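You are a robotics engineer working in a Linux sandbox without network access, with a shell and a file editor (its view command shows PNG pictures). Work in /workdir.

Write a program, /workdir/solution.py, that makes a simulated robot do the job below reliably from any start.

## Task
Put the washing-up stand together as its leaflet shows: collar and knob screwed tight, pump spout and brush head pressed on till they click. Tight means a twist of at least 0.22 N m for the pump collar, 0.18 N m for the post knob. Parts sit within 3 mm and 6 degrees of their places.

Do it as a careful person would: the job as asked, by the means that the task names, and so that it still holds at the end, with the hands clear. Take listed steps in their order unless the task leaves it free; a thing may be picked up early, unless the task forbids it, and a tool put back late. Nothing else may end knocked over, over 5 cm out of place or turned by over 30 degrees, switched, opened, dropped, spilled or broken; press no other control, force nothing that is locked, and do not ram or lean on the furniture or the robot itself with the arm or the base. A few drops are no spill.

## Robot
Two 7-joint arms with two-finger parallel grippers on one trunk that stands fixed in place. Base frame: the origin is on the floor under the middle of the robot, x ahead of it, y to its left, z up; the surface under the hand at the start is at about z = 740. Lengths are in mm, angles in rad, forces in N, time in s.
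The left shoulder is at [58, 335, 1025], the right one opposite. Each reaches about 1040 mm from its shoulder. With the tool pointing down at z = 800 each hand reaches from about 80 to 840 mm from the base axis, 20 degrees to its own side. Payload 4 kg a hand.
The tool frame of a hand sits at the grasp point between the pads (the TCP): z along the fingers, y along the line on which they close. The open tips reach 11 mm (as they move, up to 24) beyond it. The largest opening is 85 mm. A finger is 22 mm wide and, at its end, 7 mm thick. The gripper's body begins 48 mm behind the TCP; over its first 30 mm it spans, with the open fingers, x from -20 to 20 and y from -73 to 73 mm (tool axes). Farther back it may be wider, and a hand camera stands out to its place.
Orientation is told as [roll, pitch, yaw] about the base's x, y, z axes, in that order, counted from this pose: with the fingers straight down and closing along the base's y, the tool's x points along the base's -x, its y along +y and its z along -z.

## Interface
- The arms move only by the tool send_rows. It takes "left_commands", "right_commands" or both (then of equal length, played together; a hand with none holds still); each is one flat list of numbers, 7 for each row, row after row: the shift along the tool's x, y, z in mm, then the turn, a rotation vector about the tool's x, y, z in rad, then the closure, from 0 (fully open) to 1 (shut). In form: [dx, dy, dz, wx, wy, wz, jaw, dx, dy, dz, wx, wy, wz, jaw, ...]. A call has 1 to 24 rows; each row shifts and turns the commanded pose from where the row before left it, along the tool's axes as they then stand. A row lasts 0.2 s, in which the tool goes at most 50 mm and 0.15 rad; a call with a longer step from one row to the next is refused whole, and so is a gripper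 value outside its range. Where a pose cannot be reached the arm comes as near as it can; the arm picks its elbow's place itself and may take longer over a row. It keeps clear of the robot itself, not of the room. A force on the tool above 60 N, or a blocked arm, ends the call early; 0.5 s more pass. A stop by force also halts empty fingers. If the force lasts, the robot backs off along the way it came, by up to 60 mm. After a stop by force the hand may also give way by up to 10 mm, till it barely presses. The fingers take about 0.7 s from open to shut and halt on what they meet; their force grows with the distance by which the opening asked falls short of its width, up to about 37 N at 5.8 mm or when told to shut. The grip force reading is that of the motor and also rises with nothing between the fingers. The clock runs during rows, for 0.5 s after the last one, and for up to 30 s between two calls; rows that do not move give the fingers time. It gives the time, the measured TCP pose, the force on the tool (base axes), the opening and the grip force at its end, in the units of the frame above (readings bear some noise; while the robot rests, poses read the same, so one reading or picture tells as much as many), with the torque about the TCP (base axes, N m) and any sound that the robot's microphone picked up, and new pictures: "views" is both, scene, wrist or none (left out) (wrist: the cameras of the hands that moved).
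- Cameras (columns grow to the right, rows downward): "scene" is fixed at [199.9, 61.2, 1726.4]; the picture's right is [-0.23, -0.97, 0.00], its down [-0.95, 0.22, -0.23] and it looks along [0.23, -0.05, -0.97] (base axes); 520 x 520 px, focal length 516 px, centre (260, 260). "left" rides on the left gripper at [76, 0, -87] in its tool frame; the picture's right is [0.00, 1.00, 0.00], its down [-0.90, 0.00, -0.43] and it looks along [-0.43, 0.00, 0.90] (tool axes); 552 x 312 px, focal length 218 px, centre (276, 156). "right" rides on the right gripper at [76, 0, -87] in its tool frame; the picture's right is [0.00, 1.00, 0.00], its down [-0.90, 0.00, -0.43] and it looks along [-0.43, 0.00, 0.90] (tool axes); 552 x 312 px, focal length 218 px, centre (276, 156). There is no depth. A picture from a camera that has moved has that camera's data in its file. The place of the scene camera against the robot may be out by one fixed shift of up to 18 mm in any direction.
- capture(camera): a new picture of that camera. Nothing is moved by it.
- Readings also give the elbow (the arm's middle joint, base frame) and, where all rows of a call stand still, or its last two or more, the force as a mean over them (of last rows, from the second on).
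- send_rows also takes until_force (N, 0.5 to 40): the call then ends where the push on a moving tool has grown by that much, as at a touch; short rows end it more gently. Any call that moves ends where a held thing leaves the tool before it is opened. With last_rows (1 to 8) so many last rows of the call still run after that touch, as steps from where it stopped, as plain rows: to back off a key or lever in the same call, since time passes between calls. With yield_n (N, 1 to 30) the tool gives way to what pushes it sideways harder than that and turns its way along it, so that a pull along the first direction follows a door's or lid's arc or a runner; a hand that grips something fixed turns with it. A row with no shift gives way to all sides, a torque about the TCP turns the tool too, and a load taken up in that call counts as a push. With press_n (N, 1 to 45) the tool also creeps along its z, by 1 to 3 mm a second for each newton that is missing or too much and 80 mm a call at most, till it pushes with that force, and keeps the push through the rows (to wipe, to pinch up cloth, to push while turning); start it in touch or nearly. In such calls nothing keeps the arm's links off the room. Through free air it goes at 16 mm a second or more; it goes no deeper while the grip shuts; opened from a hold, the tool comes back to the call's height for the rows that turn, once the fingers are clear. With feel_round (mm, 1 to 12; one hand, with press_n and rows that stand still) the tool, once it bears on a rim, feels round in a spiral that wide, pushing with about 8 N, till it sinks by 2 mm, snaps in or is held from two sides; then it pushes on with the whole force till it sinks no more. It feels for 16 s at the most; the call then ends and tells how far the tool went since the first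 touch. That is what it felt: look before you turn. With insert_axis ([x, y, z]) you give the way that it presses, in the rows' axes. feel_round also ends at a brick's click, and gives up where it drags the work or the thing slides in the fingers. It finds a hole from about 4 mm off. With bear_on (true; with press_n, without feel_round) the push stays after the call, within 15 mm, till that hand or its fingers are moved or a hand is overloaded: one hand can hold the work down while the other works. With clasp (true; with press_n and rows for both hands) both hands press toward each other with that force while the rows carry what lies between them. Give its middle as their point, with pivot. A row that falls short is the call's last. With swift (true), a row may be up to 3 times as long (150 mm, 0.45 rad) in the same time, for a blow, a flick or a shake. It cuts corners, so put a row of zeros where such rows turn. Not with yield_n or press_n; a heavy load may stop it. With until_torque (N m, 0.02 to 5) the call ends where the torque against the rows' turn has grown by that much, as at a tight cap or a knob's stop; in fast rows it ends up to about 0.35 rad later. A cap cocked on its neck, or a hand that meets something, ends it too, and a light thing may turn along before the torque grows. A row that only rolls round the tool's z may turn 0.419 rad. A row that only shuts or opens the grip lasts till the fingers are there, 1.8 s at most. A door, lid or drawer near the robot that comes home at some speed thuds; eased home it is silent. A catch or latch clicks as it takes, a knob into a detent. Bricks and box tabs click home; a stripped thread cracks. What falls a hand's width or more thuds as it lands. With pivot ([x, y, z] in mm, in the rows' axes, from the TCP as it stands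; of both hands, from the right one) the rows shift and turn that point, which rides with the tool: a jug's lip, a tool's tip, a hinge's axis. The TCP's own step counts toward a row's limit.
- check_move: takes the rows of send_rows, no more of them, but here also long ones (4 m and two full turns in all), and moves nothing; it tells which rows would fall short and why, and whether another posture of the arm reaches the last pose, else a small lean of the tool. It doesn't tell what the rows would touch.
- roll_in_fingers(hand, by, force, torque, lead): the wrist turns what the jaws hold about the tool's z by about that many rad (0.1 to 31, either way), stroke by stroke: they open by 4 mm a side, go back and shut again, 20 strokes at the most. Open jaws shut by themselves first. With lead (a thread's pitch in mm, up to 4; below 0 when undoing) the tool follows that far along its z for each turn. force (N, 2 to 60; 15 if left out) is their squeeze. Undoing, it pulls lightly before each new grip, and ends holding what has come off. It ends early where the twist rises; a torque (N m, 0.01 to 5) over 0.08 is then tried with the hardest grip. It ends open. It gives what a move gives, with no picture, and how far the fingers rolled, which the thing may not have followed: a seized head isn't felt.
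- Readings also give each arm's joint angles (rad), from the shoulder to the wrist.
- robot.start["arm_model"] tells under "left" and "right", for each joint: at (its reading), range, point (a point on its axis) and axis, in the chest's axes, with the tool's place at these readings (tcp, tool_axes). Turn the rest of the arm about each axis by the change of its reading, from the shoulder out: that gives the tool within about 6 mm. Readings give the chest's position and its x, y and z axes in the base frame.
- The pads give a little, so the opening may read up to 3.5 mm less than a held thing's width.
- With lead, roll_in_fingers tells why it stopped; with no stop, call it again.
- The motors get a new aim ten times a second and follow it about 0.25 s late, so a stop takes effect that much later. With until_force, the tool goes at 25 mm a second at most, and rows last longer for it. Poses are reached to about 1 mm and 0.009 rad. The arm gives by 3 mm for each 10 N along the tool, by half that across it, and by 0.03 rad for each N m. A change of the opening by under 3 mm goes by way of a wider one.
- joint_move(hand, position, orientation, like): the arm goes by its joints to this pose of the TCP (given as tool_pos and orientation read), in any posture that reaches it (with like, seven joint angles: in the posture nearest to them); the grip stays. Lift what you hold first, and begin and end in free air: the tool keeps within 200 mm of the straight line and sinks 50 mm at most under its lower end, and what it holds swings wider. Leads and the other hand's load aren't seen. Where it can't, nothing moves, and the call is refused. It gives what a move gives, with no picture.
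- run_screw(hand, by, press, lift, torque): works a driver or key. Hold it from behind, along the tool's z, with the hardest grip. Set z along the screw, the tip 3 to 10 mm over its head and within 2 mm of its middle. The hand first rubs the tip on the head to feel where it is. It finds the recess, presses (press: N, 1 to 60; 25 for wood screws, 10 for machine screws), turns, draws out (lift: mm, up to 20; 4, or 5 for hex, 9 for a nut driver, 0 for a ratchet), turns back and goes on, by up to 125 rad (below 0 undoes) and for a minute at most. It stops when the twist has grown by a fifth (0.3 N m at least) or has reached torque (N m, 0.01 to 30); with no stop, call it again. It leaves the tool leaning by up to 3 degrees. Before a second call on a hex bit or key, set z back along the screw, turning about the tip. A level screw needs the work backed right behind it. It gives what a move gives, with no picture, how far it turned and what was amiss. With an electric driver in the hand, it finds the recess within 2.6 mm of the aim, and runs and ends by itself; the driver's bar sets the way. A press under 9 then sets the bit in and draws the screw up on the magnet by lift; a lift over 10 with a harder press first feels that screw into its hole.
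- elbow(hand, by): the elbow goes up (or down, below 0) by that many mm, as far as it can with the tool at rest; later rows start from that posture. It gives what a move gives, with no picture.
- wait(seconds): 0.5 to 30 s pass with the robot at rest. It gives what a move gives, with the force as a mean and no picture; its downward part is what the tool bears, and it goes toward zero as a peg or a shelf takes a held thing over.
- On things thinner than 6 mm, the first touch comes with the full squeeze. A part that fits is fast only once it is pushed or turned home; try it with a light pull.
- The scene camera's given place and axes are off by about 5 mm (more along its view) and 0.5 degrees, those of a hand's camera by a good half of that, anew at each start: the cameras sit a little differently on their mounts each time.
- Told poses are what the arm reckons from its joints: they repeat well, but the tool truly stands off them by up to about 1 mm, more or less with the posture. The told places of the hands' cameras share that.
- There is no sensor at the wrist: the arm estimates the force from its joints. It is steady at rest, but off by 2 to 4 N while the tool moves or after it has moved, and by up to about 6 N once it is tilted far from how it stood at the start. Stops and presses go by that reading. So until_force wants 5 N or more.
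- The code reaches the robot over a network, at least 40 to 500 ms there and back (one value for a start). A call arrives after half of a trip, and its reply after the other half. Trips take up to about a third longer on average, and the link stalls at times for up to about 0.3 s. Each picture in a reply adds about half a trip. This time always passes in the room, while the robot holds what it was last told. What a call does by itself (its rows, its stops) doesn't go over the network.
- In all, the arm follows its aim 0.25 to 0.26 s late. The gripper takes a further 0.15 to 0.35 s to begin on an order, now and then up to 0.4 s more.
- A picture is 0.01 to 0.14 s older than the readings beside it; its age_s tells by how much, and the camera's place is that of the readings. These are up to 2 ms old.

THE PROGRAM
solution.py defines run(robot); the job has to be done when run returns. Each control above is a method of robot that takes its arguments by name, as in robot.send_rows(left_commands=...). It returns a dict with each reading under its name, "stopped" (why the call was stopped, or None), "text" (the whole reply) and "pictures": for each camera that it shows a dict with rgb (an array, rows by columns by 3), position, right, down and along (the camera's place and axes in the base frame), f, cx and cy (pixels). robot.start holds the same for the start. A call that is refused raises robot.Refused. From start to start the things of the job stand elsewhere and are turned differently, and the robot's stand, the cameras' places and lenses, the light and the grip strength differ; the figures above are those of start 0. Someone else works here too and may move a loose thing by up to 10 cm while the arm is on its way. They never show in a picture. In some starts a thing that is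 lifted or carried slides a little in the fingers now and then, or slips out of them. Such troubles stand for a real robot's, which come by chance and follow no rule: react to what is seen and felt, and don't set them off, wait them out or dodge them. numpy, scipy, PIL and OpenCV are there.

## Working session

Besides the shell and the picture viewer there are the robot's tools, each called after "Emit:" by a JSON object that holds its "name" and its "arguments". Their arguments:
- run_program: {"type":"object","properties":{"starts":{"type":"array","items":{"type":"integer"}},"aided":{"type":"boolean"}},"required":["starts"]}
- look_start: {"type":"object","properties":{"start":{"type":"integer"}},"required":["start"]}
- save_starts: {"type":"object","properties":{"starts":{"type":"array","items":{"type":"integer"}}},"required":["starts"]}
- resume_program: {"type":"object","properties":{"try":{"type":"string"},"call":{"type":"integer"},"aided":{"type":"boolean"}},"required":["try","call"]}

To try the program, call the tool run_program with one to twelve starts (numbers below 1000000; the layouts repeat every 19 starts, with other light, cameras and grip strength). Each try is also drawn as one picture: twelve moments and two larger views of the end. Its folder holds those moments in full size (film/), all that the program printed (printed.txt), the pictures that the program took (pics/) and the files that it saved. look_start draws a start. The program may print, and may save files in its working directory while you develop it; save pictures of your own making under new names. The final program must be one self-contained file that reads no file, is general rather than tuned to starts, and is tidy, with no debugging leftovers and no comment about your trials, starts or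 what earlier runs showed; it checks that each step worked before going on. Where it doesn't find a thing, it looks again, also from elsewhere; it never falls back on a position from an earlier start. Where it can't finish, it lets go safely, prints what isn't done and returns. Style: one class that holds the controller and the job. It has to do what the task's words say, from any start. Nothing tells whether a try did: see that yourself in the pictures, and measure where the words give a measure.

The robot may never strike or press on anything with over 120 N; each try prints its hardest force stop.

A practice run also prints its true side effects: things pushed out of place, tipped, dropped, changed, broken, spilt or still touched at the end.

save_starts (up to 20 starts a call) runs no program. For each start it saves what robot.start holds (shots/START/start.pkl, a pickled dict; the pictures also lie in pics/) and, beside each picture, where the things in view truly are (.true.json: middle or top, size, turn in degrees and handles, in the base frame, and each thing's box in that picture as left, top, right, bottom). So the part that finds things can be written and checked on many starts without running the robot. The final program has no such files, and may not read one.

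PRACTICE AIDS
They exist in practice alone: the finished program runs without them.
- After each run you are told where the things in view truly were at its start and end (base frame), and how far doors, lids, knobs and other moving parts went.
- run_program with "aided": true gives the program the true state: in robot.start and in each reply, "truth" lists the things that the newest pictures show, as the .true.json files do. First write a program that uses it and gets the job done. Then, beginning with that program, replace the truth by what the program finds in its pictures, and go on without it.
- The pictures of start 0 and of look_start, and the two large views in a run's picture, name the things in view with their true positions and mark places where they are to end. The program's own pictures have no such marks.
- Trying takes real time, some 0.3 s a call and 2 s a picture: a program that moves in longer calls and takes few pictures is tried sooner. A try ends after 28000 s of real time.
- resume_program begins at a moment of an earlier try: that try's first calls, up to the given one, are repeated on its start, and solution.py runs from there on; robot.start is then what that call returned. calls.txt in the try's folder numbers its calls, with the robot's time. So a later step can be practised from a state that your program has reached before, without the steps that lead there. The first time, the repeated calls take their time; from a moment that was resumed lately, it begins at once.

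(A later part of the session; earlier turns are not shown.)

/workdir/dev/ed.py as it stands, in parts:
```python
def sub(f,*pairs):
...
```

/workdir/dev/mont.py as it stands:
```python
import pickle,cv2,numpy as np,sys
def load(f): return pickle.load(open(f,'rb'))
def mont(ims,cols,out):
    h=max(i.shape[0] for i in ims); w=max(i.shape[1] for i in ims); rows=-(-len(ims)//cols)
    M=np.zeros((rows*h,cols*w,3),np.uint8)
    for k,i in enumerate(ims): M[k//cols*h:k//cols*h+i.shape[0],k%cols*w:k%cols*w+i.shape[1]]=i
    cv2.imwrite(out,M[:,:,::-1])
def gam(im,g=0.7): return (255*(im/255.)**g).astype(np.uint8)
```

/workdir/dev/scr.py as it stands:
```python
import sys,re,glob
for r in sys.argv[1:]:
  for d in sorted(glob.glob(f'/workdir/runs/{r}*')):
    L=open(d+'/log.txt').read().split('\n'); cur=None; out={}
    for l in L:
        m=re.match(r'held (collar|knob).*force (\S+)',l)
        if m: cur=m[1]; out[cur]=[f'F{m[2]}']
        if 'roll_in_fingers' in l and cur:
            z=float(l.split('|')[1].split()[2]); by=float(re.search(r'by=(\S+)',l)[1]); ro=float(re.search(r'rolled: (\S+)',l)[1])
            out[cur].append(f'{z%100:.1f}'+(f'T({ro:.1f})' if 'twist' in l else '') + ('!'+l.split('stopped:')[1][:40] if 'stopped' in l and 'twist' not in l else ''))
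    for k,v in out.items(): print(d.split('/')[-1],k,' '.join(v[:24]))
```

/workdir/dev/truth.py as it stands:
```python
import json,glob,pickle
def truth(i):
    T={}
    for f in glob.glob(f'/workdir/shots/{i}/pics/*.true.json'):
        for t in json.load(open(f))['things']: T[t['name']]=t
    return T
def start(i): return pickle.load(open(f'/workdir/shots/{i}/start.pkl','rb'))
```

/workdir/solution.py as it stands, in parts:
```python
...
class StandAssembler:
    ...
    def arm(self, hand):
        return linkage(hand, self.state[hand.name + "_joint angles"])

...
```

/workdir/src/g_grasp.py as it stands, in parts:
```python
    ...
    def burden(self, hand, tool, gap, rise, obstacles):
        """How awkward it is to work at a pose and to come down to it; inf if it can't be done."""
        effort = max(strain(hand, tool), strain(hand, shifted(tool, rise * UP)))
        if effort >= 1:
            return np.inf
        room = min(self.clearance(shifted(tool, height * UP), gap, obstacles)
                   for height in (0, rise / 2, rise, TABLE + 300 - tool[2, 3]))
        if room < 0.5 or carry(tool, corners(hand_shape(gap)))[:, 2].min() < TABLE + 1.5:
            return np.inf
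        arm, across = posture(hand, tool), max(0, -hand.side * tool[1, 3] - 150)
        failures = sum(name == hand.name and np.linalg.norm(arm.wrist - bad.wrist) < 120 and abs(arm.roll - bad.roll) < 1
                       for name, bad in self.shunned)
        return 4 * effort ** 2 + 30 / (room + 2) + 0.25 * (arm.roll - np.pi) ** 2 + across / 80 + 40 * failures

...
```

```bash
cd /workdir && python3 - <<'P'
import sys; sys.path.insert(0,'dev')
from ed import sub
sub('src/g_grasp.py',("""        failures = sum(name == hand.name and np.linalg.norm(arm.wrist - bad.wrist) < 120 and abs(arm.roll - bad.roll) < 1
                       for name, bad in self.shunned)""","""        failures = sum(np.linalg.norm(arm.wrist - bad.wrist) < 120 and abs(arm.roll - bad.roll) < 1
                       for name, bad in self.shunned if name == hand.name)"""))
s=open('src/h_fit.py').read()
if not s.startswith('\n'): open('src/h_fit.py','w').write('\n'+s)
P
dev/build.sh && awk 'length>120{print FILENAME": "FNR": "length}' solution.py; python3 -m pyflakes solution.py 2>&1 | head; grep -n "open(\|pickle\|truth" solution.py; python3 dev/scr.py 026 | head -40; cp -r src src_027_backup
```

```text
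1671 solution.py
python3.13: No module named pyflakes
026_start51 collar F32.4 66.5 65.7 64.8 63.6 62.5 61.2 61.1 60.9 60.2T(0.7) 61.6T(0.0)
026_start51 knob F32.4 56.4 58.2 57.8 57.6 56.9 56.7 55.8 57.3 56.8 56.3 56.3 55.0 54.9 54.1 54.2 54.1 53.3T(1.7) 54.3T(0.4)
026_start81 collar F23.1 66.6 65.5 64.4 63.8 63.1 62.3 61.0 60.9 61.0T(0.5) 61.4T(0.0)
026_start81 knob F22.4 57.0 59.4 58.9 59.0 57.9 57.5 57.4 57.1 56.8 56.2 56.5 54.6 54.2 54.0 53.1 54.3 54.2T(1.7) 54.7T(0.2)
026_start82 collar F28.0 63.2 65.6 64.9 64.0 63.3 62.4 61.1 59.9 61.9T(0.5) 61.0T(0.3)
026_start82 knob F28.1 58.0 58.4 58.1 57.6 56.9 57.1 56.1 56.2 55.9 55.3 55.1 55.1 54.4 54.0 53.9 53.5 53.4T(1.8) 54.9T(0.2)
026_start83 collar F37.4 66.4 65.1 64.7 63.6 62.9 62.0 61.2 60.7 60.0T(0.4) 61.0T(0.0)
026_start83 knob F37.9 57.4 60.0 58.8 58.3 57.6 57.7 57.5 57.2 56.7 56.5 56.6 54.4 54.4 53.9 53.9 52.7 55.8T(1.8) 54.1T(0.0)
026_start84 collar F26.4 67.0 65.8 64.9 64.0 63.1 62.2 61.5 60.0 60.7T(0.7) 60.9T(0.0)
026_start84 knob F25.9 55.4 58.9 58.2 58.0 57.3 56.7 57.0 56.4 56.0 56.4 55.6 55.1 54.3 54.8 54.2 54.1 53.8T(0.0) 54.1T(0.2)
026_start86 collar F22.5 66.8 66.4 65.6 63.7 63.1 62.5 61.6 61.2 60.3T(0.9) 61.2 61.3T(0.4)
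026_start86 knob F22.8 58.7 58.7 58.3 57.6 57.5 56.9 56.8 56.1 56.1 55.6 55.1 54.8 54.0 54.0 53.3 53.5 53.4T(1.7) 54.6 53.8T(0.0)
026_start92 collar F41.4 66.2 66.2 65.6 64.5 63.7 62.7 61.9 60.9 60.2T(1.3) 61.5T(0.0)
026_start92 knob F40.9 56.7 58.6 59.0 58.8 58.2 58.1 58.0 56.2 56.2 56.2 55.7 54.5 54.7 54.4 54.1 53.6 53.7T(1.3) 54.3T(0.0)
026_start94 collar F24.2 65.6 66.5 65.7 65.0 63.0 62.3 61.3 60.2 60.4T(0.5) 61.4T(0.3)
026_start94 knob F23.6 59.2 59.0 57.9 57.8 57.5 57.2 57.2 56.9 56.2 56.1 55.4 55.3 55.0 54.3 53.8 53.6 53.5T(1.7) 54.5T(0.4)
```

Emit:
{"name": "run_program", "arguments": {"starts": [100,101,102,103,104,105,106,107,108,109,110,111]}}

```text
start 100: the program ran to its end; ended at 1410 s after 596 calls; force stops 0; side effects: none; picture: runs/027_start100/film.png
truly, at the start (base frame, mm): stand base middle [540.0, 38.0, 753.0], turned -91.0 degrees; soap flask middle [611.0, 289.0, 787.0], turned 168.0 degrees; pump insert middle [527.0, -157.0, 798.0], turned -103.0 degrees; sponge grid middle [357.0, 193.0, 748.0], turned 103.0 degrees; brush pot middle [663.0, 20.0, 761.0], turned 85.0 degrees; brush handle middle [387.0, -12.0, 801.0], turned -18.0 degrees; square post middle [514.0, -212.0, 867.0], turned -103.0 degrees; cloth bar middle [376.0, -176.0, 753.0], turned 90.0 degrees; pump collar middle [660.0, 182.0, 748.0], turned 73.0 degrees; pump spout middle [387.0, 93.0, 752.0], turned 85.0 degrees; brush head middle [645.0, -176.0, 758.0], turned 123.0 degrees; post knob middle [466.0, 324.0, 749.0], turned 164.0 degrees; packing block middle [520.0, -184.0, 775.0], turned -103.0 degrees; link piece middle [645.0, -295.0, 747.0], turned -90.0 degrees
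truly, at the end (base frame, mm): stand base middle [540.0, 38.0, 753.0], turned -91.0 degrees; soap flask middle [529.0, 124.0, 799.0], turned -180.0 degrees; pump insert middle [529.0, 123.0, 822.0], turned -77.0 degrees; sponge grid middle [516.0, 39.0, 768.0], turned 89.0 degrees; brush pot middle [525.0, -46.0, 773.0], turned 73.0 degrees; brush handle middle [526.0, -46.0, 820.0], turned -29.0 degrees; square post middle [514.0, -212.0, 867.0], turned -103.0 degrees; cloth bar middle [376.0, -176.0, 753.0], turned 90.0 degrees; pump collar middle [529.0, 124.0, 844.0], turned 106.0 degrees; pump spout middle [387.0, 93.0, 752.0], turned 85.0 degrees; brush head middle [645.0, -176.0, 758.0], turned 123.0 degrees; post knob middle [466.0, 324.0, 749.0], turned 164.0 degrees
Stopped: the spout is not to be seen. Not done: spout, head, post, bar, knob

start 101: the program ran to its end; ended at 1236 s after 585 calls; force stops 0; side effects: none; picture: runs/027_start101/film.png
truly, at the start (base frame, mm): stand base middle [431.0, 43.0, 753.0], turned -92.0 degrees; soap flask middle [553.0, 339.0, 787.0], turned 87.0 degrees; pump insert middle [524.0, -129.0, 750.0], turned -60.0 degrees; sponge grid middle [395.0, 342.0, 748.0], turned 151.0 degrees; brush pot middle [342.0, -203.0, 761.0], turned -71.0 degrees; brush handle middle [554.0, 97.0, 801.0], turned 77.0 degrees; square post middle [474.0, -237.0, 867.0], turned -101.0 degrees; cloth bar middle [262.0, -192.0, 753.0], turned 95.0 degrees; pump collar middle [315.0, 136.0, 748.0], turned 171.0 degrees; pump spout middle [346.0, 218.0, 752.0], turned -6.0 degrees; brush head middle [301.0, 52.0, 758.0], turned 30.0 degrees; post knob middle [432.0, 249.0, 749.0], turned -172.0 degrees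; packing block middle [479.0, -210.0, 775.0], turned -101.0 degrees; stand leaflet middle [715.0, 41.0, 873.0], turned -93.0 degrees; link piece middle [545.0, -295.0, 747.0], turned -90.0 degrees; power block middle [615.0, -297.0, 751.0], turned -90.0 degrees
truly, at the end (base frame, mm): stand base middle [431.0, 43.0, 753.0], turned -92.0 degrees; soap flask middle [422.0, 129.0, 799.0], turned 89.0 degrees; sponge grid middle [408.0, 43.0, 768.0], turned 88.0 degrees; brush pot middle [415.0, -42.0, 773.0], turned -78.0 degrees; brush handle middle [416.0, -41.0, 820.0], turned 81.0 degrees; square post middle [467.0, 42.0, 843.0], turned -3.0 degrees; cloth bar middle [467.0, 42.0, 929.0], turned 86.0 degrees; pump collar middle [422.0, 129.0, 844.0], turned -149.0 degrees; pump spout middle [410.0, 129.0, 876.0], turned -92.0 degrees; brush head middle [416.0, -41.0, 888.0], turned 74.0 degrees; post knob middle [467.0, 42.0, 937.0], turned 117.0 degrees
The stand is assembled.

start 102: the program ran to its end; ended at 1255 s after 553 calls; force stops 0; side effects: none; picture: runs/027_start102/film.png
truly, at the start (base frame, mm): stand base middle [427.0, 79.0, 753.0], turned -88.0 degrees; soap flask middle [563.0, 63.0, 787.0], turned -161.0 degrees; pump insert middle [548.0, -72.0, 750.0], turned -21.0 degrees; sponge grid middle [548.0, 319.0, 748.0], turned -88.0 degrees; brush pot middle [316.0, -87.0, 761.0], turned 157.0 degrees; brush handle middle [324.0, 60.0, 801.0], turned -120.0 degrees; square post middle [495.0, -148.0, 867.0], turned -108.0 degrees; cloth bar middle [368.0, 299.0, 753.0], turned -93.0 degrees; pump collar middle [280.0, 210.0, 748.0], turned 91.0 degrees; pump spout middle [285.0, 118.0, 752.0],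 turned 100.0 degrees; brush head middle [397.0, -320.0, 758.0], turned -153.0 degrees; post knob middle [293.0, -175.0, 749.0], turned -33.0 degrees; packing block middle [504.0, -121.0, 775.0], turned -108.0 degrees; stand leaflet middle [734.0, 56.0, 873.0], turned -97.0 degrees; link piece middle [545.0, -295.0, 747.0], turned -90.0 degrees
truly, at the end (base frame, mm): stand base middle [427.0, 79.0, 753.0], turned -88.0 degrees; soap flask middle [412.0, 164.0, 799.0], turned -177.0 degrees; sponge grid middle [402.0, 78.0, 768.0], turned -88.0 degrees; brush pot middle [416.0, -7.0, 773.0], turned -156.0 degrees; brush handle middle [416.0, -8.0, 820.0], turned -112.0 degrees; square post middle [463.0, 80.0, 843.0], turned -89.0 degrees; cloth bar middle [463.0, 80.0, 929.0], turned -90.0 degrees; pump collar middle [412.0, 164.0, 844.0], turned 128.0 degrees; pump spout middle [400.0, 163.0, 876.0], turned -89.0 degrees; brush head middle [416.0, -8.0, 888.0], turned -112.0 degrees; post knob middle [463.0, 80.0, 937.0], turned -67.0 degrees
The stand is assembled.

start 103: the program ran to its end; ended at 1238 s after 576 calls; force stops 0; side effects: none; picture: runs/027_start103/film.png
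truly, at the start (base frame, mm): stand base middle [422.0, 123.0, 753.0], turned -91.0 degrees; soap flask middle [548.0, 79.0, 787.0], turned 131.0 degrees; pump insert middle [563.0, -99.0, 798.0], turned -87.0 degrees; sponge grid middle [300.0, 340.0, 748.0], turned -132.0 degrees; brush pot middle [278.0, 120.0, 761.0], turned -34.0 degrees; brush handle middle [369.0, -141.0, 801.0], turned 107.0 degrees; square post middle [565.0, -154.0, 867.0], turned -87.0 degrees; cloth bar middle [280.0, -94.0, 753.0], turned 62.0 degrees; pump collar middle [562.0, 253.0, 748.0], turned 172.0 degrees; pump spout middle [550.0, 313.0, 752.0], turned -106.0 degrees; brush head middle [443.0, -194.0, 758.0], turned 104.0 degrees; post knob middle [271.0, 227.0, 749.0], turned 104.0 degrees; packing block middle [564.0, -126.0, 775.0], turned -87.0 degrees; link piece middle [545.0, -245.0, 747.0], turned -90.0 degrees; stand leaflet middle [732.0, 78.0, 873.0], turned -98.0 degrees
truly, at the end (base frame, mm): stand base middle [424.0, 197.0, 753.0], turned -90.0 degrees; soap flask middle [412.0, 282.0, 799.0], turned -179.0 degrees; sponge grid middle [400.0, 196.0, 768.0], turned 90.0 degrees; brush pot middle [411.0, 113.0, 773.0], turned -38.0 degrees; brush handle middle [411.0, 113.0, 820.0], turned 124.0 degrees; square post middle [460.0, 197.0, 843.0], turned -2.0 degrees; cloth bar middle [461.0, 197.0, 929.0], turned 88.0 degrees; pump collar middle [412.0, 282.0, 844.0], turned -151.0 degrees; pump spout middle [401.0, 282.0, 876.0], turned -90.0 degrees; brush head middle [411.0, 113.0, 888.0], turned 98.0 degrees; post knob middle [460.0, 197.0, 937.0], turned 81.0 degrees
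The stand is assembled.

start 104: the program ran to its end; ended at 713 s after 285 calls; force stops 0; side effects: none; picture: runs/027_start104/film.png
truly, at the start (base frame, mm): stand base middle [467.0, 109.0, 753.0], turned -89.0 degrees; soap flask middle [322.0, 260.0, 787.0], turned -107.0 degrees; pump insert middle [493.0, -85.0, 798.0], turned -89.0 degrees; sponge grid middle [623.0, 116.0, 748.0], turned -150.0 degrees; brush pot middle [334.0, -113.0, 761.0], turned 73.0 degrees; brush handle middle [286.0, -194.0, 801.0], turned 20.0 degrees; square post middle [494.0, -141.0, 867.0], turned -89.0 degrees; cloth bar middle [370.0, 35.0, 753.0], turned -90.0 degrees; pump collar middle [532.0, 319.0, 748.0], turned -131.0 degrees; pump spout middle [329.0, 142.0, 752.0], turned -4.0 degrees; brush head middle [373.0, -188.0, 758.0], turned 16.0 degrees; post knob middle [295.0, 21.0, 749.0], turned 43.0 degrees; packing block middle [494.0, -113.0, 775.0], turned -89.0 degrees; link piece middle [595.0, -245.0, 747.0], turned -90.0 degrees; power block middle [665.0, -247.0, 751.0], turned -90.0 degrees; lamp module middle [665.0, -349.0, 751.0], turned -90.0 degrees
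truly, at the end (base frame, mm): stand base middle [467.0, 109.0, 753.0], turned -89.0 degrees; soap flask middle [454.0, 193.0, 799.0], turned -89.0 degrees; pump insert middle [493.0, -85.0, 798.0], turned -89.0 degrees; sponge grid middle [443.0, 108.0, 768.0], turned 91.0 degrees; brush pot middle [386.0, -124.0, 763.0], turned 70.0 degrees; brush handle middle [286.0, -194.0, 801.0], turned 20.0 degrees; square post middle [494.0, -141.0, 867.0], turned -89.0 degrees; cloth bar middle [370.0, 35.0, 753.0], turned -90.0 degrees; pump collar middle [532.0, 319.0, 748.0], turned -131.0 degrees; pump spout middle [329.0, 142.0, 752.0], turned -4.0 degrees; brush head middle [373.0, -188.0, 758.0], turned 16.0 degrees; post knob middle [295.0, 21.0, 749.0], turned 43.0 degrees
Stopped: neither hand can bring the pot to its place. Not done: pot, insert, handle, collar, spout, head, post, bar, knob

start 105: the program ran to its end; ended at 1328 s after 587 calls; force stops 0; side effects: none; picture: runs/027_start105/film.png
truly, at the start (base frame, mm): stand base middle [450.0, 55.0, 753.0], turned -88.0 degrees; soap flask middle [246.0, 15.0, 787.0], turned 78.0 degrees; pump insert middle [466.0, -195.0, 798.0], turned -95.0 degrees; sponge grid middle [257.0, 146.0, 748.0], turned -88.0 degrees; brush pot middle [331.0, 76.0, 761.0], turned 141.0 degrees; brush handle middle [295.0, -250.0, 801.0], turned 25.0 degrees; square post middle [462.0, -251.0, 867.0], turned -95.0 degrees; cloth bar middle [316.0, -135.0, 753.0], turned 13.0 degrees; pump collar middle [591.0, 299.0, 748.0], turned -70.0 degrees; pump spout middle [433.0, 269.0, 752.0], turned -144.0 degrees; brush head middle [430.0, -324.0, 758.0], turned 107.0 degrees; post knob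 middle [401.0, 343.0, 749.0], turned -63.0 degrees; packing block middle [464.0, -223.0, 775.0], turned -95.0 degrees; stand leaflet middle [701.0, -29.0, 873.0], turned -85.0 degrees; link piece middle [545.0, -295.0, 747.0], turned -90.0 degrees; power block middle [615.0, -297.0, 751.0], turned -90.0 degrees
truly, at the end (base frame, mm): stand base middle [450.0, 55.0, 753.0], turned -88.0 degrees; soap flask middle [435.0, 139.0, 799.0], turned 92.0 degrees; sponge grid middle [426.0, 54.0, 768.0], turned -87.0 degrees; brush pot middle [439.0, -30.0, 773.0], turned -170.0 degrees; brush handle middle [439.0, -30.0, 820.0], turned 42.0 degrees; square post middle [486.0, 56.0, 843.0], turned 0.0 degrees; cloth bar middle [486.0, 56.0, 929.0], turned 89.0 degrees; pump collar middle [435.0, 139.0, 844.0], turned -78.0 degrees; pump spout middle [423.0, 139.0, 876.0], turned -88.0 degrees; brush head middle [439.0, -30.0, 888.0], turned -146.0 degrees; post knob middle [486.0, 56.0, 937.0], turned -169.0 degrees
The stand is assembled.

start 106: the program ran to its end; ended at 1192 s after 549 calls; force stops 0; side effects: none; picture: runs/027_start106/film.png
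truly, at the start (base frame, mm): stand base middle [610.0, 74.0, 753.0], turned -90.0 degrees; soap flask middle [501.0, 262.0, 787.0], turned -14.0 degrees; pump insert middle [610.0, -125.0, 798.0], turned -112.0 degrees; sponge grid middle [363.0, 31.0, 748.0], turned -45.0 degrees; brush pot middle [451.0, -54.0, 761.0], turned 90.0 degrees; brush handle middle [337.0, -138.0, 801.0], turned -87.0 degrees; square post middle [589.0, -177.0, 867.0], turned -112.0 degrees; cloth bar middle [502.0, 76.0, 753.0], turned -104.0 degrees; pump collar middle [406.0, 335.0, 748.0], turned 134.0 degrees; pump spout middle [381.0, 206.0, 752.0], turned -153.0 degrees; brush head middle [409.0, -141.0, 758.0], turned -52.0 degrees; post knob middle [515.0, -64.0, 749.0], turned 15.0 degrees; packing block middle [599.0, -151.0, 775.0], turned -112.0 degrees; link piece middle [645.0, -295.0, 747.0], turned -90.0 degrees
truly, at the end (base frame, mm): stand base middle [610.0, 74.0, 753.0], turned -90.0 degrees; soap flask middle [598.0, 159.0, 799.0], turned 1.0 degrees; sponge grid middle [586.0, 73.0, 768.0], turned -90.0 degrees; brush pot middle [596.0, -11.0, 773.0], turned 110.0 degrees; brush handle middle [597.0, -11.0, 820.0], turned -91.0 degrees; square post middle [646.0, 74.0, 843.0], turned -91.0 degrees; cloth bar middle [645.0, 74.0, 929.0], turned -92.0 degrees; pump collar middle [598.0, 159.0, 844.0], turned 82.0 degrees; pump spout middle [585.0, 159.0, 876.0], turned -90.0 degrees; brush head middle [597.0, -11.0, 888.0], turned -34.0 degrees; post knob middle [646.0, 74.0, 937.0], turned 68.0 degrees
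The stand is assembled.

start 107: the program ran to its end; ended at 1150 s after 494 calls; force stops 0; side effects: none; picture: runs/027_start107/film.png
truly, at the start (base frame, mm): stand base middle [528.0, 56.0, 753.0], turned -91.0 degrees; soap flask middle [654.0, -2.0, 787.0], turned -78.0 degrees; pump insert middle [636.0, -101.0, 798.0], turned -73.0 degrees; sponge grid middle [413.0, 139.0, 748.0], turned -79.0 degrees; brush pot middle [431.0, -125.0, 761.0], turned 83.0 degrees; brush handle middle [413.0, -257.0, 801.0], turned -75.0 degrees; square post middle [653.0, -155.0, 867.0], turned -73.0 degrees; cloth bar middle [379.0, -24.0, 753.0], turned -137.0 degrees; pump collar middle [647.0, 152.0, 748.0], turned -151.0 degrees; pump spout middle [335.0, 247.0, 752.0], turned -129.0 degrees; brush head middle [496.0, -193.0, 758.0], turned 75.0 degrees; post knob middle [494.0, -117.0, 749.0], turned 50.0 degrees; packing block middle [645.0, -128.0, 775.0], turned -73.0 degrees; link piece middle [645.0, -295.0, 747.0], turned -90.0 degrees; power block middle [715.0, -297.0, 751.0], turned -90.0 degrees; lamp module middle [715.0, -399.0, 751.0], turned -90.0 degrees
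truly, at the end (base frame, mm): stand base middle [528.0, 56.0, 753.0], turned -91.0 degrees; soap flask middle [518.0, 141.0, 799.0], turned -1.0 degrees; sponge grid middle [504.0, 57.0, 768.0], turned -91.0 degrees; brush pot middle [512.0, -28.0, 773.0], turned 114.0 degrees; brush handle middle [513.0, -28.0, 820.0], turned -49.0 degrees; square post middle [564.0, 55.0, 843.0], turned -3.0 degrees; cloth bar middle [564.0, 55.0, 929.0], turned -93.0 degrees; pump collar middle [518.0, 141.0, 844.0], turned -145.0 degrees; pump spout middle [507.0, 141.0, 876.0], turned -92.0 degrees; brush head middle [513.0, -28.0, 888.0], turned 69.0 degrees; post knob middle [564.0, 55.0, 937.0], turned -2.0 degrees
The stand is assembled.

start 108: the program ran to its end; ended at 1224 s after 557 calls; force stops 0; side effects: none; picture: runs/027_start108/film.png
truly, at the start (base frame, mm): stand base middle [566.0, 133.0, 753.0], turned -86.0 degrees; soap flask middle [567.0, 349.0, 787.0], turned -1.0 degrees; pump insert middle [482.0, -32.0, 750.0], turned -105.0 degrees; sponge grid middle [301.0, 252.0, 748.0], turned 83.0 degrees; brush pot middle [445.0, -107.0, 761.0], turned 149.0 degrees; brush handle middle [452.0, -176.0, 801.0], turned -144.0 degrees; square post middle [549.0, -131.0, 867.0], turned -95.0 degrees; cloth bar middle [334.0, 33.0, 753.0], turned -120.0 degrees; pump collar middle [387.0, 180.0, 748.0], turned -167.0 degrees; pump spout middle [464.0, 486.0, 752.0], turned -34.0 degrees; brush head middle [299.0, -85.0, 758.0], turned -4.0 degrees; post knob middle [311.0, 345.0, 749.0], turned -179.0 degrees; packing block middle [551.0, -103.0, 775.0], turned -95.0 degrees; link piece middle [595.0, -195.0, 747.0], turned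 -90.0 degrees; power block middle [665.0, -197.0, 751.0], turned -90.0 degrees
truly, at the end (base frame, mm): stand base middle [566.0, 133.0, 753.0], turned -86.0 degrees; soap flask middle [549.0, 217.0, 799.0], turned 5.0 degrees; sponge grid middle [542.0, 132.0, 768.0], turned 94.0 degrees; brush pot middle [557.0, 47.0, 773.0], turned 145.0 degrees; brush handle middle [558.0, 47.0, 820.0], turned -82.0 degrees; square post middle [602.0, 135.0, 843.0], turned -88.0 degrees; cloth bar middle [602.0, 135.0, 929.0], turned -88.0 degrees; pump collar middle [549.0, 217.0, 844.0], turned -113.0 degrees; pump spout middle [537.0, 216.0, 876.0], turned -87.0 degrees; brush head middle [557.0, 47.0, 888.0], turned 46.0 degrees; post knob middle [602.0, 135.0, 937.0], turned 86.0 degrees
The stand is assembled.

start 109: the program ran to its end; ended at 1180 s after 531 calls; force stops 0; side effects: none; picture: runs/027_start109/film.png
truly, at the start (base frame, mm): stand base middle [575.0, 33.0, 753.0], turned 92.0 degrees; soap flask middle [510.0, 282.0, 787.0], turned 105.0 degrees; pump insert middle [560.0, -150.0, 798.0], turned -77.0 degrees; sponge grid middle [368.0, 91.0, 748.0], turned -86.0 degrees; brush pot middle [470.0, -234.0, 761.0], turned 40.0 degrees; brush handle middle [460.0, -126.0, 801.0], turned -172.0 degrees; square post middle [572.0, -204.0, 867.0], turned -77.0 degrees; cloth bar middle [450.0, 46.0, 753.0], turned -83.0 degrees; pump collar middle [667.0, 316.0, 748.0], turned 56.0 degrees; pump spout middle [372.0, 209.0, 752.0], turned -141.0 degrees; brush head middle [475.0, -310.0, 758.0], turned 170.0 degrees; post knob middle [345.0, -119.0, 749.0], turned -78.0 degrees; packing block middle [566.0, -177.0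, 775.0], turned -77.0 degrees; stand leaflet middle [778.0, 6.0, 873.0], turned -86.0 degrees
truly, at the end (base frame, mm): stand base middle [575.0, 33.0, 753.0], turned 92.0 degrees; soap flask middle [590.0, -51.0, 799.0], turned 3.0 degrees; sponge grid middle [599.0, 34.0, 768.0], turned -88.0 degrees; brush pot middle [587.0, 119.0, 773.0], turned 123.0 degrees; brush handle middle [587.0, 119.0, 820.0], turned -139.0 degrees; square post middle [539.0, 32.0, 843.0], turned 0.0 degrees; cloth bar middle [539.0, 32.0, 929.0], turned -91.0 degrees; pump collar middle [590.0, -51.0, 844.0], turned 52.0 degrees; pump spout middle [602.0, -53.0, 876.0], turned 79.0 degrees; brush head middle [587.0, 119.0, 888.0], turned 128.0 degrees; post knob middle [539.0, 32.0, 937.0], turned -144.0 degrees
The stand is assembled.

start 110: the program ran to its end; ended at 1276 s after 541 calls; force stops 0; side effects: none; picture: runs/027_start110/film.png
truly, at the start (base frame, mm): stand base middle [478.0, 54.0, 753.0], turned 79.0 degrees; soap flask middle [531.0, 344.0, 787.0], turned -114.0 degrees; pump insert middle [570.0, -153.0, 798.0], turned -88.0 degrees; sponge grid middle [457.0, -163.0, 748.0], turned 107.0 degrees; brush pot middle [304.0, -40.0, 761.0], turned 154.0 degrees; brush handle middle [390.0, -281.0, 801.0], turned -127.0 degrees; square post middle [572.0, -209.0, 867.0], turned -88.0 degrees; cloth bar middle [365.0, -20.0, 753.0], turned -90.0 degrees; pump collar middle [311.0, 161.0, 748.0], turned 49.0 degrees; pump spout middle [466.0, 246.0, 752.0], turned -65.0 degrees; brush head middle [368.0, -213.0, 758.0], turned -57.0 degrees; post knob middle [280.0, -132.0, 749.0], turned -40.0 degrees; packing block middle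 [571.0, -181.0, 775.0], turned -88.0 degrees; link piece middle [595.0, -295.0, 747.0], turned -90.0 degrees
truly, at the end (base frame, mm): stand base middle [478.0, 54.0, 753.0], turned 79.0 degrees; soap flask middle [474.0, -32.0, 799.0], turned -99.0 degrees; pump insert middle [474.0, -32.0, 822.0], turned -127.0 degrees; sponge grid middle [501.0, 50.0, 768.0], turned 80.0 degrees; brush pot middle [507.0, 135.0, 773.0], turned 106.0 degrees; brush handle middle [507.0, 135.0, 820.0], turned -82.0 degrees; square post middle [442.0, 60.0, 843.0], turned -10.0 degrees; cloth bar middle [442.0, 60.0, 929.0], turned -101.0 degrees; pump collar middle [474.0, -32.0, 844.0], turned 1.0 degrees; pump spout middle [485.0, -34.0, 876.0], turned 79.0 degrees; brush head middle [507.0, 135.0, 888.0], turned -17.0 degrees; post knob middle [442.0, 60.0, 937.0], turned -166.0 degrees
The stand is assembled.

start 111: the program ran to its end; ended at 1634 s after 637 calls; force stops 0; side effects: none; picture: runs/027_start111/film.png
truly, at the start (base frame, mm): stand base middle [520.0, 29.0, 753.0], turned -63.0 degrees; soap flask middle [578.0, 246.0, 787.0], turned -132.0 degrees; pump insert middle [605.0, -172.0, 798.0], turned -82.0 degrees; sponge grid middle [311.0, 131.0, 748.0], turned -91.0 degrees; brush pot middle [311.0, -178.0, 761.0], turned -89.0 degrees; brush handle middle [346.0, -263.0, 801.0], turned -31.0 degrees; square post middle [613.0, -227.0, 867.0], turned -82.0 degrees; cloth bar middle [314.0, -11.0, 753.0], turned -60.0 degrees; pump collar middle [479.0, 251.0, 748.0], turned -132.0 degrees; pump spout middle [305.0, 227.0, 752.0], turned 25.0 degrees; brush head middle [526.0, -180.0, 758.0], turned -127.0 degrees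; post knob middle [413.0, 265.0, 749.0], turned -77.0 degrees; packing block middle [609.0, -200.0, 775.0], turned -82.0 degrees; link piece middle [595.0, -295.0, 747.0], turned -90.0 degrees; power block middle [665.0, -297.0, 751.0], turned -90.0 degrees; lamp module middle [665.0, -398.0, 751.0], turned -90.0 degrees
truly, at the end (base frame, mm): stand base middle [520.0, 29.0, 753.0], turned -63.0 degrees; soap flask middle [471.0, 99.0, 799.0], turned -154.0 degrees; sponge grid middle [499.0, 19.0, 768.0], turned -63.0 degrees; brush pot middle [547.0, -53.0, 773.0], turned -95.0 degrees; brush handle middle [547.0, -54.0, 820.0], turned -10.0 degrees; square post middle [552.0, 45.0, 843.0], turned -64.0 degrees; cloth bar middle [552.0, 45.0, 929.0], turned -65.0 degrees; pump collar middle [471.0, 99.0, 844.0], turned -174.0 degrees; pump spout middle [460.0, 94.0, 876.0], turned -63.0 degrees; brush head middle [547.0, -54.0, 888.0], turned -114.0 degrees; post knob middle [552.0, 45.0, 937.0], turned -136.0 degrees
The stand is assembled.
```

```bash
cd /workdir; ls runs/027_start100 runs/027_start100/pics | head -40; ls runs/027_start100/pics | wc -l; head -c 1500 runs/027_start100/calls.txt; cat dev/hooks.py dev/x_a.py dev/off.py dev/show.py
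```

```text
runs/027_start100:
calls.txt
film
film.png
pics
printed.txt
solution.py

runs/027_start100/pics:
000_left.json
000_left.png
000_right.json
000_right.png
000_scene.json
000_scene.png
009_left.json
009_left.png
015_left.json
015_left.png
025_left.json
025_left.png
029_left.json
029_left.png
033_left.json
033_left.png
036_left.json
036_left.png
044_right.json
044_right.png
056_right.json
056_right.png
060_right.json
060_right.png
063_right.json
063_right.png
067_right.json
067_right.png
071_right.json
071_right.png
075_right.json
246
1 3.9 s send_rows
2 7.7 s send_rows
3 13.0 s send_rows
4 18.3 s send_rows
5 19.4 s wait
6 19.6 s capture
7 23.6 s send_rows
8 27.4 s send_rows
9 28.6 s wait
10 28.8 s capture
11 32.9 s send_rows
12 34.0 s joint_move
13 35.7 s joint_move
14 37.4 s joint_move
15 39.3 s joint_move
16 40.2 s send_rows
17 41.3 s wait
18 41.5 s capture
19 44.4 s send_rows
20 45.6 s wait
21 45.7 s capture
22 48.9 s send_rows
23 50.1 s wait
24 50.2 s capture
25 53.2 s send_rows
26 54.4 s wait
27 54.5 s capture
28 58.3 s send_rows
29 60.4 s joint_move
30 61.2 s send_rows
31 65.9 s send_rows
32 67.1 s wait
33 67.2 s capture
34 71.2 s send_rows
35 74.9 s send_rows
36 76.2 s joint_move
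37 77.8 s joint_move
38 79.6 s joint_move
39 81.3 s joint_move
40 82.2 s send_rows
41 83.3 s wait
42 83.5 s capture
43 87.9 s send_rows
44 89.0 s wait
45 89.2 s capture
46 92.1 s send_rows
47 93.3 s wait
48 93.4 s capture
49 96.6 s send_rows
50 97.7 s wait
51 97.9 s capture
52 100.8 s send_rows
53 102.0 s wait
54 102.1 s capture
55 136.6 s send_rows
56 137.8 s wait
57 138.0 s capture
58 141.3 s send_rows
59 142.6 s wait
60 142.7 s capture
61 146.5 s send_rows
62 147.7 s wait
63 147.8 s capture
64 151.2 s send_rows
65 152.4 s wait
66 152.5 s capture
67 157.0 s send_rows
68 160.7 s send_rows
69 164.4 s send_rows
70 167.8 s send_rows
71 169.0 s wait
72 169.1 s capture
73 172.5 s send_rows
74 173.7 s wait
75 173.8 s capture
76 177.4 s send_rows
77 178.9 s joint_move
78 180.6 s joint_move
79 182.2 s joint_move
80 183.1 s send_r

import pickle, time, traceback
np.set_printoptions(precision=2, suppress=True, linewidth=220)
_LOG = open('log.txt', 'w')
def log(*a):
    print(*a, file=_LOG, flush=True)
TN = {'base':'stand base','block':'packing block','leaflet':'stand leaflet','flask':'soap flask','grid':'sponge grid','pot':'brush pot','insert':'pump insert','handle':'brush handle','collar':'pump collar','spout':'pump spout','head':'brush head','post':'square post','bar':'cloth bar','knob':'post knob'}
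class Dev(StandAssembler):
    nview = 0; ncall = 0
    def __init__(s, robot):
        s.T = {t['name']: t for t in robot.start.get('truth') or []}
        super().__init__(robot)
    def call(s, control, **a):
        r = super().call(control, **a); s.ncall += 1
        for t in r.get('truth') or []: s.T[t['name']] = t
        h = a.get('hand') or ('left' if 'left_commands' in a else 'right' if 'right_commands' in a else None)
        extra = [l for l in r['text'].split('\n') if not l.startswith(('time_s', 'left_', 'right_', 'chest', 'left joints', 'right joints', 'taken', 'stops so far', 'hardest press'))]
        if h and control != 'check_move':
            log(f"  #{s.ncall} {s.state['time_s']:.0f}s {control.replace('send_rows', '')} {h[0]}", *[(f'{len(v) // 7}r' if 'commands' in k else f'{k}={v}') for k, v in a.items() if k not in ('hand', 'insert_axis', 'position', 'orientation', 'like')], '|', *s.state[h + '_tool_pos'], '|', *(np.degrees(s.state[h + '_orientation']).round(1)), 'F', *np.round(s.state[h + '_force']).astype(int), 'Tz', s.state[h + '_torque'][2], 'g', s.state[h + '_finger_gap'], 'j', ','.join(f'{q:.1f}' for q in s.state[h + '_joint angles']), 'u', round(unease(getattr(s, h), s.arm(getattr(s, h)), s.left_bound), 2), 'el', round(s.state[h + '_elbow'][1]), *[e.replace("the force on the tool changed by as much as was asked; the commanded pose now lies on the row's line, as far along as the tool got", 'TOUCH') for e in extra])
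        elif extra: log(f'  #{s.ncall}', control, *extra)
        return r
    def view(s, hand, picture):
        v = super().view(hand, picture); v.index = s.nview
        pickle.dump(dict(pic=picture, hand=hand.name, tool=v.tool, gap=s.gap(hand), mount=hand.mount, tone=getattr(hand, 'table_tone', None), T=dict(s.T), ncall=s.ncall,
                         parts={n: (p.pose, p.held, p.fitted) for n, p in s.parts.items()}), open(f'v{s.nview:03d}.pkl', 'wb'))
        log(f'  view {s.nview} {hand.name}'); s.nview += 1
        return v
    def search(s, thing, views, *a, **k):
        _POL.clear(); t0 = time.time(); r = super().search(thing, views, *a, **k)
        log('search', thing.name, r, f'{time.time() - t0:.0f}s', *([[v.index for v in views], *_POL] if k else []), *([round(belief(thing, views, s.standing()), 2), s.vs(thing)] if r else [])); return r
    def measure(s, thing, views, *a, **k):
        p0 = thing.pose; _FITS.clear(); r = super().measure(thing, views, *a, **k)
        log('measure', thing.name + '*' * thing.held, r, [v.index for v in views], *[f'{b:.2f}{(q @ [*thing.pivot, 1] - p0 @ [*thing.pivot, 1])[:3].round(1)}' for b, q in _FITS], s.vs(thing, views[-1].tool)); return r
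    def vs(s, p, tool=None):
        if p.pose is None: return 'nowhere'
        if p.held and tool is None: tool = s.tool(s.left if s.left.load else s.right)
        q = tool @ p.pose if p.held else p.pose
        t = s.T.get(TN[p.name]); c = carry(q, np.mean(bounds(p.shape), 0))
        return f"at {c.round(1)} y{yaw_of(q) / DEG:.1f} l{lean_of(q) / DEG:.1f}" + (f" | err {(c - t['centre']).round(1)} y{t['yaw']} l{t['tilt']}" if t else '')
    def checkpoint(s, name):
        hs = {h.name: {k: (v.name if k == 'load' and v else v) for k, v in vars(h).items()} for h in (s.left, s.right)}
        ps = {n: {k: v for k, v in vars(p).items() if k in ('pose', 'held', 'fitted', 'pivot')} for n, p in s.parts.items()}
        pickle.dump(dict(hands=hs, parts=ps, T=s.T, misc={k: v for k, v in vars(s).items() if k in ('left_bound', 'bare', 'foreign', 'clicked', 'ncall', 'nview')}), open(f'cp_{name}.pkl', 'wb'))
        log('== checkpoint', name, 'call', s.ncall, 't', s.state['time_s'])
    def restore(s, blob):
        import base64
        d = pickle.loads(base64.b64decode(blob)); vars(s).update(d['misc']); s.T = {**d['T'], **s.T}
        for n, v in d['parts'].items(): vars(s.parts[n]).update(v)
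        for h in (s.left, s.right):
            d['hands'][h.name].pop('rest'); vars(h).update(d['hands'][h.name]); h.load = s.parts[h.load] if h.load else None
    def take(s, thing, r):
        log('take', thing.name, r.hand.name, round(float(r.cost), 1), 'tilt', round(float(180 - lean_of(r.grasp) / DEG)), 'spare', round(r.opening - thing.width), 'to', r.goal[:3, 3].round())
        ok = super().take(thing, r)
        if not ok: log('TAKE FAILED', thing.name)
        else: log('held', thing.name, carry(thing.pose, thing.pivot), turn_vector(thing.pose @ r.grasp) / DEG, 'force', s.state[r.hand.name + '_gripper_force'])
        return ok
    def mount(s, thing):
        super().mount(thing); s.checkpoint(thing.name)
    def sink(s, hand, till):
        r = super().sink(hand, till)
        if not r: s.look(hand); log('SINK FAILED', hand.load.name, s.vs(hand.load))
        return r
    def press(s, hand, *a, **k):
        r = super().press(hand, *a, **k)
        if hand.load and hand.load.on: log('press', hand.load.name, np.round(a, 1), k, 'left', (s.tool(hand) @ hand.load.pose)[:3, 3] - s.home_of(hand.load)[:3, 3], 'F', r[hand.name + '_force'])
        return r
    def find_again(s, thing, hand):
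        log('FIND AGAIN', thing.name, s.vs(thing)); return super().find_again(thing, hand)
    def calibrate(s, h):
        m = h.mount; super().calibrate(h); log('calib', h.name, h.mount[:3, 3] - m[:3, 3], turn_vector(inverse(m) @ h.mount) / DEG)
    def in_place(s, thing, hand, turned):
        r = super().in_place(thing, hand, turned); o = inverse(s.home_of(thing) @ turned) @ thing.pose
        log('in_place' if r else 'NOT IN PLACE', thing.name, o[:3, 3].round(1), (turn_vector(o) / DEG).round(1)); return r
    def withdraw(s, hand):
        log('withdraw', hand.name); return super().withdraw(hand)
_FITS = []; _refined = refined; _print = print
def refined(*a):
    r = _refined(*a); _FITS.append((r.belief, r.pose)); return r
_POL = []; _polished = polished
def polished(t, f, *a):
    r = _polished(t, f, *a); _POL.append(f'{lean_of(r.pose) / DEG:.0f}@{carry(r.pose, t.cloud)[:, 2].min() - TABLE:.0f}:{r.belief:.2f}'); return r
def print(*a, **k):
    _print(*a, **k)
    if not k: log('PRINT', *a)
def begin(robot):
    if STATE:
        r = robot.wait(seconds=0.5); st = pickle.loads(__import__('base64').b64decode(START))
        for k, v in {**st, **{k: v for k, v in r.items() if k != 'pictures'}}.items(): robot.start[k] = v
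    s = Dev(robot)
    if STATE: s.restore(STATE); s.ncall += 1
    return s
def run(robot):
    try: Dev(robot).run()
    except Exception: log(traceback.format_exc()); print('EXC')
import sys,glob,pickle,os,time
sys.path.insert(0,'/workdir/dev')
_src=''.join(open(f).read() for f in sorted(glob.glob('/workdir/src/*.py'))); open('/tmp/_all.py','w').write(_src); exec(compile(_src,'/tmp/_all.py','exec'))
from mont import load,mont,gam
from truth import truth
np.set_printoptions(precision=2, suppress=True, linewidth=220)
TN = {'base':'stand base','block':'packing block','leaflet':'stand leaflet','flask':'soap flask','grid':'sponge grid','pot':'brush pot','insert':'pump insert','handle':'brush handle','collar':'pump collar','spout':'pump spout','head':'brush head','post':'square post','bar':'cloth bar','knob':'post knob'}
SURVEYS={int(d.split('start')[1]):d for d in glob.glob('/workdir/runs/01[012]_start*')}
def load_views(d,idx=None,own_mount=False):
    hands={}; vs=[]
    fs=sorted(glob.glob(d+'/v*.pkl')) if idx is None else [f'{d}/v{i:03d}.pkl' for i in idx]
    for f in fs:
        r=load(f)
        h=Record(name=r['hand'],load=None,mount=r['mount'].copy(),table_tone=r.get('tone')) if own_mount else hands.setdefault(r['hand'],Record(name=r['hand'],load=None,mount=r['mount'].copy(),table_tone=r.get('tone')))
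        v=make_view(r['pic'],h,r['tool'],r['gap']); v.rec=r; v.index=int(f[-7:-4]); vs.append(v)
    return vs,hands
def true_pose(name,T,P):
    t=T[TN[name]]; c=np.array(t.get('middle') or t.get('centre'),float); yaw=np.radians(t.get('turn',t.get('turned',t.get('yaw',0))))
    lo,hi=bounds(P[name].shape); R=about_z(yaw)
    if name=='spout': c=c+12*np.array([-np.sin(yaw),np.cos(yaw),0])
    return pose(c-R@[0,0,hi[2]/2],R)
def draw(v,things,others=(),s=2,g=0.8,crop=None):
    im=cv2.resize(gam(v.rgb,g),None,fx=s,fy=s,interpolation=cv2.INTER_CUBIC)
    for t in things:
        if t.pose is None: continue
        fr=place_in(t,v); eye=carry(inverse(fr),camera_of(v)[:3,3])
        m,_,_=visible_edges(t.shape,eye,2.5*max(np.linalg.norm(eye),60)/v.focal)
        if not len(m): continue
        w=carry(fr,m); w=w[in_sight(v,w,[o for o in others if o.name!=t.name])]
        for p in project(v,w)[0]: cv2.circle(im,tuple(int(x) for x in np.round(((p+.5)*s-.5)*16)),12,(255,0,0),-1,cv2.LINE_AA,4)
    if crop is not None: im=im[crop[1]*s:crop[3]*s,crop[0]*s:crop[2]*s]
    return im
exec(open('/workdir/dev/off.py').read())
# show.py run idx,idx,... [scale] [cols] [crop]
d=glob.glob('/workdir/runs/'+sys.argv[1]+'*')[0]; idx=eval('['+sys.argv[2]+']'); sc=int(sys.argv[3]) if len(sys.argv)>3 else 1
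cols=int(sys.argv[4]) if len(sys.argv)>4 else 3; crop=eval(sys.argv[5]) if len(sys.argv)>5 else None
vs,_=load_views(d,idx,True); P=make_parts(); ims=[]
for v in vs:
    for n,(po,held,_) in v.rec['parts'].items(): P[n].pose=po; P[n].held=held
    ps=[p for p in P.values() if p.pose is not None]
    ims.append(draw(v,[] if os.environ.get('RAW') else ps,ps,sc,crop=crop))
mont(ims,cols,'/workdir/pics/m.png')
```

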